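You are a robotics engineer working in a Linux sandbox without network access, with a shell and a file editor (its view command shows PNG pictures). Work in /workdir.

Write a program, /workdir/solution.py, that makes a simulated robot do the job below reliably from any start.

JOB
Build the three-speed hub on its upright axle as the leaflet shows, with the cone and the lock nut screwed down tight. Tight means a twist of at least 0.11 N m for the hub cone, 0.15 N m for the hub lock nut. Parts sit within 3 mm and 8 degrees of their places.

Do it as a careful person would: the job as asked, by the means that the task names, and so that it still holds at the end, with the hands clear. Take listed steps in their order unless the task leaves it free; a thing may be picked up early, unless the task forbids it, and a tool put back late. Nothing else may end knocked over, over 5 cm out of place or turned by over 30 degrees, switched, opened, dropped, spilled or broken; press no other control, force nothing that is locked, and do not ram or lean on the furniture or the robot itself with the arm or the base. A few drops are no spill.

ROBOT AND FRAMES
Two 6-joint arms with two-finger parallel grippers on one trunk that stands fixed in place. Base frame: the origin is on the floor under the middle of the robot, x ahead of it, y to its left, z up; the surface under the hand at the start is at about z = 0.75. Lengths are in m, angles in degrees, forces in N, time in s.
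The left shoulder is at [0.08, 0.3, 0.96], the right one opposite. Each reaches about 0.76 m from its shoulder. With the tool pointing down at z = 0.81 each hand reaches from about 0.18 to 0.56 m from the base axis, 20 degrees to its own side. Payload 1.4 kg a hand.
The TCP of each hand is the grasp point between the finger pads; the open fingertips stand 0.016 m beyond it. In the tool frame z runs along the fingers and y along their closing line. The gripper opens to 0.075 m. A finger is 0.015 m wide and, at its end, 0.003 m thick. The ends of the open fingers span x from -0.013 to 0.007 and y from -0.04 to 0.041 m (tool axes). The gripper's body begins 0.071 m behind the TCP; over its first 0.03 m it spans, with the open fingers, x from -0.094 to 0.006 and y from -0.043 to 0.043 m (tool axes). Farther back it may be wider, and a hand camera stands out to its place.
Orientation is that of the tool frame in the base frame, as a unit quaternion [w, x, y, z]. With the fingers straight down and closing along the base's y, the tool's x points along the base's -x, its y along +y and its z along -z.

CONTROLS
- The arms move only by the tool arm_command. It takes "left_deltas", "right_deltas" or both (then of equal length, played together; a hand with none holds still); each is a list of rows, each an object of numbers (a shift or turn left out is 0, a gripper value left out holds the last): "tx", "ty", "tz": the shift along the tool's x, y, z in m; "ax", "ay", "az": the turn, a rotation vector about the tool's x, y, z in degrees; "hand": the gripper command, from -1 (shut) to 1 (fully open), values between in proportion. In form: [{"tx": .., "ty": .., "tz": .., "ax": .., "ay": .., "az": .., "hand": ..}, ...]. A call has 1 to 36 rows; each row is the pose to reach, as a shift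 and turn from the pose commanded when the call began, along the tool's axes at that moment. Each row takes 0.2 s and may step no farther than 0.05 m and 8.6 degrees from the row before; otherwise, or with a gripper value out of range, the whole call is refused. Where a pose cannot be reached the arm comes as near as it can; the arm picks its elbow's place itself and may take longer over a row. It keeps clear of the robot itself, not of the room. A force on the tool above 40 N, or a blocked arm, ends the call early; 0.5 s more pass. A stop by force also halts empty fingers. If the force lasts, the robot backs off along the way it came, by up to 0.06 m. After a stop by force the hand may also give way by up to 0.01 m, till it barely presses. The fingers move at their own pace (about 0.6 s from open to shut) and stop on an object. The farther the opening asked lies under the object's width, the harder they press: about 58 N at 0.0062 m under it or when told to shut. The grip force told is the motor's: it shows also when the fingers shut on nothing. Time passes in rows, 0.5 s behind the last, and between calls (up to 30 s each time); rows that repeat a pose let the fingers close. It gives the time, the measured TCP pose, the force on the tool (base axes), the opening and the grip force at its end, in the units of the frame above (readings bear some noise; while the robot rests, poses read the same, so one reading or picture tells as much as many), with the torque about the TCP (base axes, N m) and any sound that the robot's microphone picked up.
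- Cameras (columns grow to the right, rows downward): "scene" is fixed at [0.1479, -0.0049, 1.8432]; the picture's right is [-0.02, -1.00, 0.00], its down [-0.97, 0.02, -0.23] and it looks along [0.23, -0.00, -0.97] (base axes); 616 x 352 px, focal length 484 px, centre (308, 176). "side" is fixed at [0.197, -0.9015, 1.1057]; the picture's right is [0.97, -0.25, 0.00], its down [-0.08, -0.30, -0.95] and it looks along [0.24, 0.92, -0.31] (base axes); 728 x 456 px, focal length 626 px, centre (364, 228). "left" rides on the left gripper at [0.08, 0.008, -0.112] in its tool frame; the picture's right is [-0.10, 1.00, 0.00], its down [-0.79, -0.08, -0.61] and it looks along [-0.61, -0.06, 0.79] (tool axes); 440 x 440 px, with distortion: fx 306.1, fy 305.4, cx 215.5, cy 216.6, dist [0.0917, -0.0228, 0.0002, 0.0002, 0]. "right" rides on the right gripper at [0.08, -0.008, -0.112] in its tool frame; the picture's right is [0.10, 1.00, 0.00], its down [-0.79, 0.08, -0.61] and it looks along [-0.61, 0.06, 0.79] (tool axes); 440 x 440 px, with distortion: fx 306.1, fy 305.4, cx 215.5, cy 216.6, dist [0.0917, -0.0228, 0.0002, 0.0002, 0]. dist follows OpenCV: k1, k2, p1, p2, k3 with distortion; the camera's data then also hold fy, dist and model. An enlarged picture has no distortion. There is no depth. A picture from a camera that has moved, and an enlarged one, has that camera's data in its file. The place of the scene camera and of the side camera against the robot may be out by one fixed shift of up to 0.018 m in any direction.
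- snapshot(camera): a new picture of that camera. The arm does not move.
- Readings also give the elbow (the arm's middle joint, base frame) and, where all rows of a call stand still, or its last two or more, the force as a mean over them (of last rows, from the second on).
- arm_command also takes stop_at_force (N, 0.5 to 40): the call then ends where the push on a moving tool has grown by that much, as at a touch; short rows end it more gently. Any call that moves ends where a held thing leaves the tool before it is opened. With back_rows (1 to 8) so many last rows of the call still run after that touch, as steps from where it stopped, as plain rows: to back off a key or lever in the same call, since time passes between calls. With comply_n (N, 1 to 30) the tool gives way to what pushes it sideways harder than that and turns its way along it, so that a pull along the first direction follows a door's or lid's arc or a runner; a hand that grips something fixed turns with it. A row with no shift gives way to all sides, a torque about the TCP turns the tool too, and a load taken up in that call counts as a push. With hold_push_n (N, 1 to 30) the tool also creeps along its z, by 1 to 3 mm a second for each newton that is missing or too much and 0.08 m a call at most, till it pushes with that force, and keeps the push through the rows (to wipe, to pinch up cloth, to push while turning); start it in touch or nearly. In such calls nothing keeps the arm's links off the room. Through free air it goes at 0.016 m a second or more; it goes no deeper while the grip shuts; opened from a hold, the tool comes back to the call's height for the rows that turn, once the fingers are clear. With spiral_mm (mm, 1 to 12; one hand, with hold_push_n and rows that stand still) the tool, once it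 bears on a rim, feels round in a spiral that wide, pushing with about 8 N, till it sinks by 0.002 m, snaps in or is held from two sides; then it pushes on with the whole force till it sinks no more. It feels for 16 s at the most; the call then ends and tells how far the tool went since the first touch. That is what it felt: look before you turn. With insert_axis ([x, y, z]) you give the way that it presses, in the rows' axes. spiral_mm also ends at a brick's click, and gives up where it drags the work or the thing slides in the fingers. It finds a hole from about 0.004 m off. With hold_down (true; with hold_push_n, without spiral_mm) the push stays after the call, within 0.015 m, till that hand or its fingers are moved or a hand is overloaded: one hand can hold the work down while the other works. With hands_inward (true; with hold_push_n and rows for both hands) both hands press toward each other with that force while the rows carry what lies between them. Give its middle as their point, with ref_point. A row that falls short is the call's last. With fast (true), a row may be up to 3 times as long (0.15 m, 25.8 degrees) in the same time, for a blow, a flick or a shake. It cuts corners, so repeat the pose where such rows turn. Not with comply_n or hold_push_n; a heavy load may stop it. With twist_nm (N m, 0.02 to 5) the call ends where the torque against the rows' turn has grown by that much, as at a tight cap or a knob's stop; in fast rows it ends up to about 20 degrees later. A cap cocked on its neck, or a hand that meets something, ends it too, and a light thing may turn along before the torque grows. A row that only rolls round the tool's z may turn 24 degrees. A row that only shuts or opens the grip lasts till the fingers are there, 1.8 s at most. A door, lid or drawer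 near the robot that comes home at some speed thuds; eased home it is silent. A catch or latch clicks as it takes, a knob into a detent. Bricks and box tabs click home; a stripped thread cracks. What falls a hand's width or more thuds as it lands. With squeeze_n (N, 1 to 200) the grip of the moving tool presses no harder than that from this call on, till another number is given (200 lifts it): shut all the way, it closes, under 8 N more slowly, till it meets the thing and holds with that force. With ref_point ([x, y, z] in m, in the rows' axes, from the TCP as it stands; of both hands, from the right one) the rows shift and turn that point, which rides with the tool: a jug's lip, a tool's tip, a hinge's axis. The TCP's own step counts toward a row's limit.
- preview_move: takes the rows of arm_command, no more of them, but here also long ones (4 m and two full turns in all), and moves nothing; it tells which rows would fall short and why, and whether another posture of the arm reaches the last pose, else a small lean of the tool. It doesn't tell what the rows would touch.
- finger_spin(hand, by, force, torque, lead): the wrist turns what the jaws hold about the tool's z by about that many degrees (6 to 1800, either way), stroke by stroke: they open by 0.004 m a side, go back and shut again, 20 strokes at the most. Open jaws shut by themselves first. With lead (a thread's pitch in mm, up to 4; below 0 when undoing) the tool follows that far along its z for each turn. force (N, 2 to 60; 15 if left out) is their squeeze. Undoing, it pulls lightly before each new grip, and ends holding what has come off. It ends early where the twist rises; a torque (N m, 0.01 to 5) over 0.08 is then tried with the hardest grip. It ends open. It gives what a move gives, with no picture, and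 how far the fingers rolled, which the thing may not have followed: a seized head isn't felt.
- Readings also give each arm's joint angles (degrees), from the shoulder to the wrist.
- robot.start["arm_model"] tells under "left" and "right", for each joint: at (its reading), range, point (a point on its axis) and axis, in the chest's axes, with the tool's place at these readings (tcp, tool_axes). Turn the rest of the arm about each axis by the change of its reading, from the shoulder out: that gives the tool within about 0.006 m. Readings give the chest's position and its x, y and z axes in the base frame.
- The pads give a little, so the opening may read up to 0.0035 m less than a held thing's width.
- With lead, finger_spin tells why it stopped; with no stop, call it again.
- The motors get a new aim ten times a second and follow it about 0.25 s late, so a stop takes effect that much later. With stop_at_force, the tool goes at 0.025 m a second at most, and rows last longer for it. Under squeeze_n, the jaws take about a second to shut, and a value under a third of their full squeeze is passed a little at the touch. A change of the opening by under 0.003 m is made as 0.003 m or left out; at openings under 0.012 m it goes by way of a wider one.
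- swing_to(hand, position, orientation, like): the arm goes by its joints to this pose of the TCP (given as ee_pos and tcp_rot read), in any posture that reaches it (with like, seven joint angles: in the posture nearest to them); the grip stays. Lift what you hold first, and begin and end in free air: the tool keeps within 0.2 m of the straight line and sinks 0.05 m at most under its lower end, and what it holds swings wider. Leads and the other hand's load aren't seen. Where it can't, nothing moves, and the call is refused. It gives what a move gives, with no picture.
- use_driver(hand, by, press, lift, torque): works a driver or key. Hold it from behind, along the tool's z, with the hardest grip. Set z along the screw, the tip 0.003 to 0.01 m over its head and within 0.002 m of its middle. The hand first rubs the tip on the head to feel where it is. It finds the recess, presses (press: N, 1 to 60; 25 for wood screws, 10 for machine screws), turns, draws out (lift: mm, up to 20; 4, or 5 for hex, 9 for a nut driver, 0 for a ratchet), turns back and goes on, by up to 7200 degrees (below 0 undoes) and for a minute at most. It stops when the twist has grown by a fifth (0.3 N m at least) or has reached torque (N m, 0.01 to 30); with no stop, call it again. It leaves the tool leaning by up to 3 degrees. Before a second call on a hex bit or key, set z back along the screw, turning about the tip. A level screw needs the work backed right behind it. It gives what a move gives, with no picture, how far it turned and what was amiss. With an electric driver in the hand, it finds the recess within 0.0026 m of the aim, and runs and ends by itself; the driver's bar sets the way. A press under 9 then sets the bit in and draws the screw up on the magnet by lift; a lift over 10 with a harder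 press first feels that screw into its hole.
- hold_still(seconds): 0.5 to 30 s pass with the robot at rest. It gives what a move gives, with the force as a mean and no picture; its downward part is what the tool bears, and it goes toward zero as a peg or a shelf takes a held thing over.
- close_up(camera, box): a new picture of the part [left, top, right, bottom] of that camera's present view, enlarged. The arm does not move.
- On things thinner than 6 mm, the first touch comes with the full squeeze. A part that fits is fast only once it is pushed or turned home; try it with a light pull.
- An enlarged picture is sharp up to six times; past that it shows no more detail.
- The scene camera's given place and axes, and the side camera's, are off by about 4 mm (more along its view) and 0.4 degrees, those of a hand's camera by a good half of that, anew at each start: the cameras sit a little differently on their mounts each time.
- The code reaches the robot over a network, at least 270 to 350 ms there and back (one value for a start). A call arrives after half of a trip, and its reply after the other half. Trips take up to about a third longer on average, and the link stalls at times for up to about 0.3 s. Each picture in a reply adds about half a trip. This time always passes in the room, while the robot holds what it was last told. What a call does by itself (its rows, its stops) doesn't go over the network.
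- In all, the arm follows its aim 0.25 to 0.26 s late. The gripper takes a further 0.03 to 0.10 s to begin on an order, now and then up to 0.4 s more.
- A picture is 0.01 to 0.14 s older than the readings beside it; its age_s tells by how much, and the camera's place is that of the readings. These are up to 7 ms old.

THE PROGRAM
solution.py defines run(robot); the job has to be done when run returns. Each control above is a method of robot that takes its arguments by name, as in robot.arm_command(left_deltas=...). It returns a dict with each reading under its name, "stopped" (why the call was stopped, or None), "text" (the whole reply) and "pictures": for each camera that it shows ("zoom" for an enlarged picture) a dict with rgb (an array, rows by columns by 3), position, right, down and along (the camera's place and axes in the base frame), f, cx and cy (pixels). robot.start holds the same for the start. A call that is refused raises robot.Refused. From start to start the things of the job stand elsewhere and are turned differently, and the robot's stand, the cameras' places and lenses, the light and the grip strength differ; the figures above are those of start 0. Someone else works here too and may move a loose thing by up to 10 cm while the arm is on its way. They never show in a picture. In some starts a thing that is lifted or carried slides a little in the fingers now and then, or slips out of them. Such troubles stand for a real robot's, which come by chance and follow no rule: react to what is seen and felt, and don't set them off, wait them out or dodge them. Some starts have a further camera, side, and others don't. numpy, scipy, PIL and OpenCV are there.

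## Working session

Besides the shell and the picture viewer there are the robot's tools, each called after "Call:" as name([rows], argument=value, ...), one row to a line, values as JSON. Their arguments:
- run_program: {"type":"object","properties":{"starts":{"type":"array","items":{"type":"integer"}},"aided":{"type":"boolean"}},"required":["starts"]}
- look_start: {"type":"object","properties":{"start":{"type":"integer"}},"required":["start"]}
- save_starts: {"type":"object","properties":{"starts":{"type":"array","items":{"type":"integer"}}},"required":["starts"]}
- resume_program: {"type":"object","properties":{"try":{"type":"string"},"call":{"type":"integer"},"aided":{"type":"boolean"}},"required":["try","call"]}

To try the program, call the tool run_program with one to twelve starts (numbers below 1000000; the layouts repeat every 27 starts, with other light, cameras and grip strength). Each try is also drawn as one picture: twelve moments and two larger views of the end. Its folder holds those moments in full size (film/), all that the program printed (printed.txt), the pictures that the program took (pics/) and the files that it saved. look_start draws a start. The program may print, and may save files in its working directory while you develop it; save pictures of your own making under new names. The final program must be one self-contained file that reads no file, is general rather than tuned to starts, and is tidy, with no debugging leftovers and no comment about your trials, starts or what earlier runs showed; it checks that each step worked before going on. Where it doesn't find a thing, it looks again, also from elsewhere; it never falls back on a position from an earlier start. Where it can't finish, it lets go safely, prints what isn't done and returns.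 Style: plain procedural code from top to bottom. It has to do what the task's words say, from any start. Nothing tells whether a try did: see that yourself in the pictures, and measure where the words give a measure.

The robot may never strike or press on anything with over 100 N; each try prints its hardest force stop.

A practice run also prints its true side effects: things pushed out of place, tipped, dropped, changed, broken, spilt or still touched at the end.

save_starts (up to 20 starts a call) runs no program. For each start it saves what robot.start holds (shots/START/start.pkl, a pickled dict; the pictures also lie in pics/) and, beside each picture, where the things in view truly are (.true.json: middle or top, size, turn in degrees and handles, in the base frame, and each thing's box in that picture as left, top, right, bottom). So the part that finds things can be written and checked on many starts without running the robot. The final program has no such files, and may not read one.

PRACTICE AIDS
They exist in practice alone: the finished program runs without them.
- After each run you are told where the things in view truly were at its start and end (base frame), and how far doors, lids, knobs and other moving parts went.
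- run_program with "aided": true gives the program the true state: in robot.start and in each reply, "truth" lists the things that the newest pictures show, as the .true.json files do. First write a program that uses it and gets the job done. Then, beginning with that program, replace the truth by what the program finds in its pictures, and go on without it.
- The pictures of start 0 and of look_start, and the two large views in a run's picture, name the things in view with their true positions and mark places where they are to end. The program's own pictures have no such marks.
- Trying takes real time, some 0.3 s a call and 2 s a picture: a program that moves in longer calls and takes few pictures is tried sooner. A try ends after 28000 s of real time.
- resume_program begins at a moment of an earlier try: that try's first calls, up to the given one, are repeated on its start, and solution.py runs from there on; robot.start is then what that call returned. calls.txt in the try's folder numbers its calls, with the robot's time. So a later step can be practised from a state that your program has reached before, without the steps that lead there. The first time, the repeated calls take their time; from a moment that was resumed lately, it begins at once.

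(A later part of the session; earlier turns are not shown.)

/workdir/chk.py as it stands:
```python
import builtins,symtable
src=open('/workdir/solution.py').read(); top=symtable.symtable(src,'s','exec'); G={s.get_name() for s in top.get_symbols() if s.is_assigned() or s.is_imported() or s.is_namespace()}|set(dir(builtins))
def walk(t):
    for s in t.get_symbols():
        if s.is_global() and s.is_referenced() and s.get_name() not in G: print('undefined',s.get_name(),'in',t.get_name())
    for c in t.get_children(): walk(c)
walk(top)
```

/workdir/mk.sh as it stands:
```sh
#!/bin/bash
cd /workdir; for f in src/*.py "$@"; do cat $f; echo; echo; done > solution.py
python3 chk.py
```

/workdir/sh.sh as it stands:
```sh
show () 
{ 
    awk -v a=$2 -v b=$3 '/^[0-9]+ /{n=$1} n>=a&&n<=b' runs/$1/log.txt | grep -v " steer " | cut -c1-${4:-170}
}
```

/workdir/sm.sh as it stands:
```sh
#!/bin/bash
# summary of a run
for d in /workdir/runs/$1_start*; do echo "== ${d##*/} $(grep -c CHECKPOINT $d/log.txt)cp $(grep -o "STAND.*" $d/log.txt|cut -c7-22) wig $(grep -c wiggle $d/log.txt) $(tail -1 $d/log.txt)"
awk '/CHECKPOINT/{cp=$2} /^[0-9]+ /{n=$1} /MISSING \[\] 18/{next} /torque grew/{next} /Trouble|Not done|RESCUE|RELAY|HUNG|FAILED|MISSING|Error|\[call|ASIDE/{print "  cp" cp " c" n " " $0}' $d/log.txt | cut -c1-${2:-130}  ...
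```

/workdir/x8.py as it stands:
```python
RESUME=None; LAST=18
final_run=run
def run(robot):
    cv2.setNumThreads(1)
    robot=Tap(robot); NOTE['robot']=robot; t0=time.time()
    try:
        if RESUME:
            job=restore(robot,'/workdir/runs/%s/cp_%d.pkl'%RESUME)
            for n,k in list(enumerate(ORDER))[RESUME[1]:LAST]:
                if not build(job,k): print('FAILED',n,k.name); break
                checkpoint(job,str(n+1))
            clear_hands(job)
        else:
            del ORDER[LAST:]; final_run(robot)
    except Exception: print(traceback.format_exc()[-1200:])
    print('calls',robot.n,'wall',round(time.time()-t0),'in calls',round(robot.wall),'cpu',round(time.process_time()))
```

```bash
cd /workdir; ./sm.sh 034 140 12; cat src/e_room.py
```

```text
== 034_start55 19cp [437.93 -7.49] wig 2 calls 1444 wall 2291 in calls 2005 cpu 174
  cp0 c114 114 153 RESCUE blue pawl right 0 0 4.0 5.4
  cp4 c377 377 524 RELAY sliding clutch right 10 0 2.5 [340. -67.49] inf
  cp4 c389 Trouble: the right arm has no clear way.
  cp12 c875 875 1246 RELAY blue pawl right 20 270 4.0 [325.02 -8.84] inf
== 034_start56 19cp [392.77 54.48] wig 6 calls 1615 wall 2529 in calls 2221 cpu 199
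  cp5 c416 Trouble: the right arm has no clear way.
  cp10 c734 Trouble: the pawl plate is not where it lay.
  cp12 c847 847 1216 RELAY blue pawl right 10 180 4.0 [404.5 -122.92] inf
  cp13 c955 Trouble: the hub shell is not where it lay.
     x4
== 034_start57 19cp [388.13 -61.21] wig 5 calls 1425 wall 2184 in calls 1896 cpu 182
  cp c129 129 185 MISSING ['gear ring'] 17 STAND [388.13 -61.21]
  cp3 c361 361 470 RELAY red spring right -10 30 4.0 [400. 58.79] inf
  cp11 c822 822 1142 RELAY blue pawl right 20 270 4.0 [423.68 75.11] inf
  cp12 c895 895 1255 RELAY blue pawl right 0 270 4.0 [423.68 82.46] inf
  cp13 c994 Trouble: the hub shell is not where it lay.
== 034_start58 19cp [441. 91.22] wig 13 calls 1499 wall 2603 in calls 2328 cpu 175
  cp11 c758 758 1149 RELAY blue pawl left 20 270 4.0 [414.98 -50.13] inf
  cp12 c880 880 1356 RELAY blue pawl left 20 270 4.0 [416.32 -45.1] inf
== 034_start59 19cp [489.19 96.59] wig 22 calls 1590 wall 2701 in calls 2400 cpu 198
  cp2 c210 Trouble: the brass ball ring is not where it lay.
  cp2 c295 Trouble: the brass ball ring does not sit right in the fingers.
  cp4 c416 416 625 RELAY sliding clutch right 35 0 4.0 [300. -3.41] 6.0
  cp12 c982 982 1504 RELAY blue pawl left 25 270 4.0 [354.98 37.94] inf
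== 034_start60 19cp [449.08 -14.01] wig 6 calls 1588 wall 2463 in calls 2155 cpu 199
  cp2 c235    [call 237 arm_command] stopped=stopped in row 4 (left hand): the held thing left the tool; the commanded pose is now the measu
  cp2 c235 Trouble: the brass ball ring slipped out of the fingers.
  cp4 c438 Trouble: the sliding clutch is not where it lay.
  cp13 c1047 Trouble: the right arm has no clear way.
== 034_start61 19cp [441.94 89.93] wig 4 calls 1358 wall 2219 in calls 1940 cpu 171
  cp5 c389    [call 391 arm_command] stopped=stopped in row 3 (right hand): the held thing left the tool; the commanded pose is now the meas
  cp5 c389 Trouble: the planet carrier slipped out of the fingers.
  cp13 c869    [call 871 arm_command] stopped=stopped in row 3 (right hand): the held thing left the tool; the commanded pose is now the mea
  cp13 c869 Trouble: the hub shell slipped out of the fingers.
== 034_start62 2cp [446.3 -52.56] wig 0 calls 408 wall 589 in calls 429 cpu 71
  cp c180 180 277 MISSING ['sprocket driver'] 17 STAND [446.3 -52.56]
  cp1 c321 Trouble: no sprocket driver is to be seen.
     x13
  cp1 c406 Not done: sprocket driver, brass ball ring, red spring, sliding clutch, planet carrier, planet gear, planet gear, planet gear, ge
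== 034_start63 19cp [442.82 -18.92] wig 9 calls 1338 wall 2331 in calls 2064 cpu 163
  cp2 c223 Trouble: the brass ball ring is not where it lay.
     x1
== 034_start64 19cp [442.3 -6.37] wig 12 calls 1643 wall 2541 in calls 2223 cpu 214
  cp10 c870 Trouble: the pawl plate can't be lined up.
  cp12 c1031 1031 1538 RELAY blue pawl right 20 0 4.0 [316.32 -2.69] inf
  cp15 c1275    [call 1276 arm_command] stopped=stopped in row 4 (right hand): the held thing left the tool; the commanded pose is now the m
  cp15 c1275 Trouble: the hub cone slipped out of the fingers.
== 034_start73 19cp [488.69 0.99] wig 0 calls 1285 wall 2198 in calls 1933 cpu 164
== 034_start75 19cp [438.69 107.69] wig 4 calls 1414 wall 2287 in calls 2022 cpu 165
  cp11 c733 Trouble: the fingers can't get round the blue pawl.
  cp12 c794 794 1165 RELAY blue pawl left 20 270 4.0 [474.98 -30.96] inf
  cp13 c903 Trouble: the hub shell is not where it lay.
# ---------------------------------------------------------------- keeping clear of things

TABLE = 750.0
TRUNK = (convex(box((-400, 174), (-700, 700), (0, 862))), *(convex(prism(62, 860, 1020) + (70, y, 0)) for y in (300, -300)))
FINGER_STEPS = [(16, -7, 2.8), (-12, -24, 7.5), (-40, -42, 19), (-62, -94, 26), (-71, -94, 26)]  # z, front x, thickness
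GRIPPERS = {}


def gripper_solids(width, grown=0.0):
    """The fingers, body, wrist and camera as convex solids in the tool's frame."""
    key = (round(width * 2) / 2, grown)
    if key not in GRIPPERS:
        solids = []
        for sign in (1, -1):
            levels = [box((front - grown, 6 + grown), sign * np.array([key[0] / 2 - grown, key[0] / 2 + thick + grown]), [z + grown])
                      for z, front, thick in FINGER_STEPS]
            solids += [np.r_[lower, upper] for lower, upper in zip(levels, levels[1:])]
        wide = max(45, key[0] / 2 + 26)
        solids += [box((-94, 8), (-wide, wide), (-80, -63)), box((-94, 8), (-46, 46), (-101, -68)), box((-100, -10), (-42, 42), (-275, -101))]
        if not grown:
            solids += [box((-10, 80), (-14, 14), (-137, -114)), apply(pose((80, 0, -112), (0, -37.5, 0)), box((-14, 14), (-25, 25), (-24, 3)))]
        GRIPPERS[key] = tuple(convex(corners) for corners in solids)
    return GRIPPERS[key]


def obstacles(job, arm, without=None, other_at=None):
    """Points on all that the arm has to keep clear of."""
    points = [job.fixed_points]
    points += [apply(part.pose, part.kind.studs) for part in job.parts if part is not arm.held and part is not without]
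    other = other_arm(job, arm)
    for solid in gripper_solids(other.width):
        halfway = (solid.corners[:, None] + solid.corners[None])[np.triu_indices(len(solid.corners))] / 2
        points.append(apply(other.aim if other_at is None else other_at, halfway))
    return np.concatenate(points)


def other_arm(job, arm):
    return job.arms[1] if arm is job.arms[0] else job.arms[0]


def clearance(job, T, solids, points, floor=True):
    """About how far solids that ride on the tool at pose T stay from the points, the walls and the table."""
    local = apply(inverse(T), points)
    local = local[np.linalg.norm(local - (-10, 0, -90), axis=1) < 240]
    corners = apply(T, np.concatenate([solid.corners for solid in solids]))
    gaps = [distance_to(solid, local).min() for solid in solids if len(local)] + [distance_to(wall, corners).min() for wall in job.walls + job.leaflet]
    return min(gaps + [corners[:, 2].min() - TABLE if floor else 50.0])


def riding_solids(arm):
    """The gripper and its load, as they hang from the pose that the tool is aimed at."""
    if arm.held is None:
        return gripper_solids(max(arm.width, arm.opening))
    kind, hang = arm.held.kind, inverse(arm.aim) @ tool_now(arm)
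    load = apply(arm.grip, prism(kind.radius, 0, kind.height) + (kind.middle, 0, 0))
    return tuple(convex(apply(hang, corners)) for corners in [load] + [solid.corners for solid in gripper_solids(arm.width)])


def lifted(arm, T, height, within):
    """T raised to a height and drawn in toward the arm's base as far as needed."""
    out = pose((0, 0, max(0, height - T[2, 3]))) @ T
    inward = pose(-10 * toward(bearing(arm, T[:3, 3])))
    while extent(arm, out[:3, 3]) > 150 and (extent(arm, out[:3, 3]) > within or not reaches(arm, out, 3)):
        out = inward @ out
    return out


def plan_route(job, arm, start, goal):
    """Corner poses of the lowest way to the goal that is in reach and clear, or None."""
    solids, points = riding_solids(arm), obstacles(job, arm)
    ends = [(T, clearance(job, T, solids, points)) for T in (start, goal)]
    lowest = min(start[2, 3], goal[2, 3])
    for margin, widening in ((14, (0.2, 0.2, 0.02)), (6, (0.12, 0.12, 0.004))):
        for within in (1000, 330):
            for height in [lowest] + [z for z in (830, 870, 910, 950, 990, 1030) if z > lowest + 5]:
                corners = [start, lifted(arm, start, height, within), lifted(arm, goal, height, within), goal]
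                joints = None
                for T in (T for A, B in zip(corners, corners[1:]) for T in between(arm, A, B, 10, 4)):
                    needed = min([margin] + [gap - 1.5 + np.linalg.norm((T - end)[:3, 3] * widening) for end, gap in ends])
                    _, joints, spare = command_for(arm, T, joints)
                    if spare < 0.5 or clearance(job, T, solids, points) < needed:
                        break
                else:
                    return corners
    return None


def travel(job, arm, goal, settle=2):
    """Takes the tool to a pose through free air, aiming higher by as much as its load pulls it down."""
    if arm.adrift or np.linalg.norm(difference(tool_now(arm), arm.aim)[:3]) > 6:
        note("adrift", arm.side, arm.adrift, difference(tool_now(arm), arm.aim))
        regain_command(arm)
    if arm.held:
        sags = np.arange(arm.aim[2, 3] - tool_now(arm)[2, 3], 0, -3)
        goal = next((raised(goal, sag) for sag in sags if reaches(arm, raised(goal, sag), 1.5)), goal)
    corners = plan_route(job, arm, arm.aim, goal)
    if corners is None:
        raise Trouble(f"the {arm.side} arm has no clear way")
    rows = []
    for A, B in zip(corners, corners[1:]):
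        if np.abs(difference(A, B)).max() > 0.5:
            rows += between(arm, A, B, 25 if arm.held else 35, 7.5) + [B]
    if not follow(arm, rows + [goal] * settle):
        raise Trouble(f"the {arm.side} arm was stopped on its way: {arm.reply['stopped']}")


def parking_pose(arm):
    return tool_pose(arm.points[0] * (1, 1, 0) + (270, 0, 980), 0, 15)


def park(job, arm):
    if np.abs(difference(arm.aim, parking_pose(arm))).max() > 3:
        travel(job, arm, parking_pose(arm), settle=1)
        regain_command(arm)
```

```bash
cd /workdir; . ./sh.sh; show 034_start64 800 900 190 | grep -v "preview\|identify" | head -50; echo; show 034_start56 405 425 150 | grep -v preview; echo; show 034_start60 1040 1060 150 | grep -v preview
```

```text
802 1205 look right pawl plate 0.77 [0.74 0.09 -1.36 0.06 -0.06 -0.11]
805 1210 look right pawl plate 0.74 [-0.41 0.57 0.08 0.12 -0.11 0.02]
806 1212 width 40.0 60.6
809 1215 hand right pawl plate 0.72 [0.24 0.4 -0.5 0.13 -0.25 -0.05]
809 1215 adrift right False [-3.38 -0.5 -9.38 -0.64 0.85 -0.06]
814 1226 anchor left stand 0.72 [0.07 -0.36 -0.61 0.01 0.02 -0.08]
815 1226 hand right pawl plate 0.7 [-0.03 0.01 -0.06 -0.07 0.21 0.04]
817 1226 measure [-0. -0. -0. -0.1 0. 0. -0.5 0.9 0.2 0.1 -0.1 -0.4] [0.7 0.51 0.62 0.69]
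817 1226 line up [3.76 1.01 -8.53 1.07 -1.54 -0.15]
821 1234 measure [0. 0. -0. 0.1 -0.1 0. -1.4 1.9 -0.2 -0.1 -0.1 -0.5] [0.69 0.48 0.61 0.8]
821 1234 line up [0.91 -1.35 -0.78 -0.14 0.41 0.11]
825 1240 measure [0. -0. 0. -0. -0. -0. -0.9 1.2 0.4 0.2 -0.4 -0.2] [0.7 0.46 0.61 0.8]
825 1240 line up [0. 1.15 -0.28 -0.27 0.39 0.2]
828 1245 lower 155.9 [1.2 0. 162.1 0.3] [-0.6 0.7 158.2 0.1] [-0.9 0.1 155.8 0.5]
830 1249 lower 106 [0.4 0.5 126.7 0.4] [1.4 1.1 106.4 0.6]
832 1249 measure [-0.1 -0. 0. 0. -0. -0. 0.2 0.7 0.1 0.1 0.1 -0.3 0.1 -0.4 -0.4 -0. -0.2 -0.9] [0.7 0.49 0.55 0.65 0.68 0.51]
832 1249 line up [-0.96 0.41 -3.95 -0.68 0.99 -0.75]
838 1259 measure [-0.1 -0. 0. 0. -0. -0. -0.7 1.7 -0.3 0.2 0.1 -0.5 0.2 0.2 -0. 0. 0. 1.9] [0.69 0.55 0.36 0.64 0. 0.59]
838 1259 line up [0.93 0.99 1.21 0.05 -0.12 1.88]
844 1270 measure [0.1 0. -0.1 0. 0. 0. -0.8 1.7 -0.3 -0. 0.1 -0.5 0.2 0.3 0.2 -0.1 0. 0.3] [0.7 0.61 0.41 0.67 0.73 0.61]
844 1270 line up [-0.14 0.67 1.1 0.21 -0.06 0.57]
850 1281 measure [-0. -0. 0. -0. -0. -0. -0.7 2. -0.2 0. 0.2 -0.5 -0.2 0.1 -0.4 -0.1 -0.1 0.2] [0.68 0.61 0.44 0.65 0.64 0.56]
850 1281 line up [-1.03 0.14 0.08 0.1 0.08 0.77]
856 1292 measure [0. 0. -0. 0. -0. -0. -0.9 1.7 0.4 0.1 0. -0. -0. -0.2 -0.1 0. -0. -2.1] [0.71 0.61 0.56 0.62 0. 0.46]
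856 1292 line up [-0.03 -0.87 -2.07 0.01 -0.1 -2.28]
862 1302 measure [-0.1 -0. 0. -0. 0. -0. -0.5 1.3 -0. -0.1 -0. -0.4 0.3 0.2 0. 0. 0. 1.5] [0.68 0.56 0.49 0.67 0. 0.6]
862 1302 line up [0.48 2.14 1.93 -0.02 -0.13 1.27]
868 1313 measure [-0. -0. 0. 0. -0. 0.1 -0.8 1.7 -0.2 -0.2 -0.1 -0.4 0.1 0.2 0.1 0. 0. 0.7] [0.7 0.5 0.44 0.67 0.74 0.57]
868 1313 line up [0.2 1.36 2.56 0.16 0.07 1.09]
Trouble: the pawl plate can't be lined up.
874 1327 adrift right False [-1.52 -0.43 -8.94 -0.86 0.99 -0.17]
884 1342 lower -2 [0.3 0.6 26.3 0.6] [0.5 0.6 21.1 0.9] [0.1 0.4 14.3 0.4] [0.2 0.2 9.3 1.1] [-0.3 0.1 3. 1.] [1.3 0.7 0.8 2.9] [1.4 1.3 0.7 3.1] [3.3 3.7 0.6 4.5]
888 1346 look right pawl plate 0.78 [-0.74 0.82 0.14 0.27 -0.06 0.02]
897 1353 WAY pawl plate right 25 180 4.0 17.52 2.18
900 1361 anchor left stand 0.72 [-0.4 -0.08 -0.44 0.04 0.1 -0.09]

405 576 look right planet carrier 0.6 [0.44 0.33 -0.25 0.05 0.13 0.04]
409 580 look right planet carrier 0.59 [-0.13 0.08 0.06 0.02 0.17 -0.02]
413 584 look right planet carrier 0.59 [0.03 -0.01 0.05 0.03 0.17 0.09]
414 586 width 39.8 57.0
416 588 hand right planet carrier 0.59 [-2.42 0.52 0.66 0.3 -0.11 0.03]
Trouble: the right arm has no clear way.
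424 605 lower -2 [0.8 0.1 25.5 0.] [1.3 0.3 19.2 2.3] [1.7 0.2 14.2 -2.6] [1.6 0.6 7.9 1.5] [1.4 0.9 2.3 0.4] [5. 2.6 1.7 3.2]

1040 1521 look right hub shell 0.69 [-0.36 0.57 -0.49 0.43 -0.05 -0.]
1044 1525 look right hub shell 0.69 [-0.1 0.04 -0.1 0.46 -0.06 -0.]
1045 1527 width 37.4 54.2
1047 1529 hand right hub shell 0.7 [1.27 -0.06 -0.37 0.39 -0.39 -0.]
1047 1529 adrift right False [-5.66 -4.54 -12.3 -0.91 1.87 0.04]
Trouble: the right arm has no clear way.
1049 1532 adrift right False [-6.95 -5.38 -15.44 -1.19 2.28 -0.03]
1052 1537 adrift right False [-5.6 -4.19 -15.43 -1.57 2.56 -0.4]
```

```bash
cd /workdir; for f in $(grep -l "left the tool" runs/0[23]*/log.txt); do grep -B3 -A1 "left the tool" $f | awk -v f=${f:5:11} '/^[0-9]+ /{t=$3" "$4" "$5" "$6} /left the tool/{c=$2; r=$7} /slipped/{print f, c, "row", r, "after:", t, "|", $3,$4,$5}'; done; cat src/d_arm.py | sed -n 95,240p
```

```text
027_start32 182 row 4 after: width 30.4 58.5  | sprocket driver slipped
030_start13 188 row 4 after: adrift left False [-7.06 | sprocket driver slipped
030_start16 238 row 4 after: adrift left False [-6.64 | brass ball ring
030_start17 631 row 4 after: adrift right False [-6.44 | gear ring slipped
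030_start17 1087 row 4 after: width 23.8 58.3  | hub cone slipped
030_start18 440 row 6 after: lower 87.3   | red spring slipped
030_start20 222 row 4 after: width 47.9 52.8  | brass ball ring
034_start60 237 row 4 after: adrift left False [-6.35 | brass ball ring
034_start61 391 row 3 after: width 40.0 55.5  | planet carrier slipped
034_start61 871 row 3 after: width 36.5 54.6  | hub shell slipped
034_start64 1276 row 4 after: width 23.5 60.0  | hub cone slipped
    joints, spare = solve_joints(arm, inverse(base) @ T @ inverse(hand), near)
    told = joints - bend(arm, joints - bend(arm, joints, arm.flaws), arm.flaws)
    return forward(arm, told)[0], joints, min(spare, room_left(arm, told))


def reaches(arm, T, margin=3.0):
    return command_for(arm, T)[2] >= margin


def stretch(arm, T):
    """By how many degrees the elbow is straighter at a pose than is good: nearly stretched, the arm steers badly."""
    return max(0.0, 62 - command_for(arm, T)[1][2])


def bearing(arm, point):
    return heading(np.subtract(point[:2], arm.points[0, :2]))


def extent(arm, point):
    return np.linalg.norm(np.subtract(point[:2], arm.points[0, :2]))


def take_readings(arm, reply):
    w, x, y, z = reply[arm.side + "_tcp_rot"]
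    arm.read = pose(np.multiply(reply[arm.side + "_ee_pos"], 1000), Rotation.from_quat([x, y, z, w]).as_rotvec(degrees=True))
    arm.width = reply[arm.side + "_width"] * 1000
    arm.reply = reply


def check_load(arm):
    if arm.held and "left the tool" in (arm.reply["stopped"] or ""):
        part, arm.held = arm.held, None
        part.pose = tool_now(arm) @ arm.grip
        raise Lost(part, "slipped out of the fingers")


def tool_now(arm):
    return true_pose(arm, arm.read)


def between(arm, A, B, step=30.0, turn=6.0):
    """Poses from A (left out) to B, on an arc round the arm's base."""
    base = pose(arm.points[0])
    angles = bearing(arm, A[:3, 3]), bearing(arm, B[:3, 3])
    first, last = (spin(-angle) @ inverse(base) @ T for angle, T in zip(angles, (A, B)))
    change, swing = difference(last, first), angles[1] - angles[0]
    length = np.hypot(np.linalg.norm(change[:3]), np.radians(swing) * max(extent(arm, A[:3, 3]), extent(arm, B[:3, 3])))
    count = int(np.ceil(max(length / step, (np.linalg.norm(change[3:]) + abs(swing)) / turn, 1)))
    return [base @ spin(angles[0] + swing * share) @ nudged(first, change * share) for share in np.arange(1, count + 1) / count]


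def row_to(arm, command):
    step = inverse(arm.command) @ command
    return dict(zip(("tx", "ty", "tz", "ax", "ay", "az"), np.r_[step[:3, 3] / 1000, turn_of(step)].tolist()))


def follow(arm, poses, opening=None, **options):
    """Runs the tool through true poses, a row each. Tells whether it got to the end unstopped."""
    joints, fingers = None, {} if opening is None else {"hand": float(np.clip(2 * opening / WIDEST - 1, -1, 1))}
    for first in range(0, len(poses), 36):
        rows = []
        for T in poses[first:first + 36]:
            command, joints, _ = command_for(arm, T, joints)
            rows.append({**row_to(arm, command), **fingers})
        try:
            reply = arm.robot.arm_command(**{arm.side + "_deltas": rows}, **options)
        except arm.robot.Refused as refusal:
            raise Trouble(f"the {arm.side} arm refused a move: {refusal}") from refusal
        take_readings(arm, reply)
        arm.opening = arm.opening if opening is None else opening
        if reply["stopped"] or "out of reach" in reply["text"]:
            arm.command, arm.aim, arm.adrift = arm.read, tool_now(arm), True
            check_load(arm)
            return False
        arm.command, arm.aim = command, T
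    return True


def meets_body(arm, T):
    """Asks the robot whether its own body would keep the arm from coming down to a pose, with a little to spare."""
    poses = between(arm, arm.aim, raised(T, 130), 120, 30) + [pose((-4, 0, -3)) @ T]
    try:
        text = arm.robot.preview_move(**{arm.side + "_deltas": [row_to(arm, command_for(arm, S)[0]) for S in poses]})["text"]
    except arm.robot.Refused:
        return False
    note("preview", arm.side, T[:3, 3], yaw_of(T), pitch_of(T), len(poses), text[:150])
    return f"row {len(poses)}: the arm would meet the robot's body" in text


def move(arm, goal, step=20.0, settle=2, **options):
    return follow(arm, between(arm, arm.aim, goal, step) + [goal] * settle, **options)


def set_fingers(arm, opening, **options):
    follow(arm, [arm.aim] * 2, opening, **options)


def regain_command(arm):
    """Makes the commanded pose known exactly by naming it outright. For free air only."""
    for aim in (arm.aim, raised(tool_now(arm), 6)):
        command = command_for(arm, aim)[0]
        x, y, z, w = Rotation.from_matrix(command[:3, :3]).as_quat().tolist()
        try:
            take_readings(arm, arm.robot.swing_to(hand=arm.side, position=(command[:3, 3] / 1000).tolist(), orientation=[w, x, y, z],
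                                                  like=list(arm.reply[arm.side + "_joint angles"])))
        except arm.robot.Refused:
            continue
        arm.adrift = bool(arm.reply["stopped"])
        arm.command, arm.aim = (arm.read, tool_now(arm)) if arm.adrift else (command, aim)
        return check_load(arm)


# ---------------------------------------------------------------- the hand cameras

def placed(arm, picture):
    """A view that knows the tool's and the camera's true poses."""
    view = make_view(picture)
    view.arm, view.read = arm, view.stated @ inverse(arm.stated_mount)
    view.tool = true_pose(arm, view.read)
    view.eye = view.tool @ arm.mount
    view.hand = (gripper_solids(arm.width, 0.8), inverse(arm.mount))
    return view


def snapshot(arm):
    return placed(arm, arm.robot.snapshot(camera=arm.side)["pictures"][arm.side])


def close_up(arm, point, field, eye=None):
    """An enlarged picture, about field millimetres wide, round a point of the room."""
    lens = arm.robot.start["pictures"][arm.side]
    size = lens["rgb"].shape[0]
    x, y, depth = apply(inverse(tool_now(arm) @ arm.mount if eye is None else eye), point)
    half = np.clip(field / 2 * lens["f"] / max(depth, 50), size / 12, size / 2)
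    middle = np.array([x, y]) / max(depth, 50)
    middle = middle * (1 + lens["dist"][0] * (middle @ middle)) * lens["f"] + (lens["cx"], lens["cy"])
    middle = np.clip(middle, half, size - half)
    return placed(arm, arm.robot.close_up(camera=arm.side, box=np.r_[middle - half, middle + half].tolist())["pictures"]["zoom"])


def viewpoint(arm, point, yaw, pitch, distance, rise=-0.3):
    """The tool pose from which the camera sees a point at that distance; rise is its place in the picture's height."""
    T = tool_pose((0, 0, 0), yaw, pitch)
    return pose(point - apply(T @ arm.mount, unit(np.array([0, rise, 1.0])) * distance)) @ T
```

```bash
cd /workdir; rm -rf src_034; cp -r src src_034; ./mk.sh zdev.py x8.py
```

```text
(no output)
```

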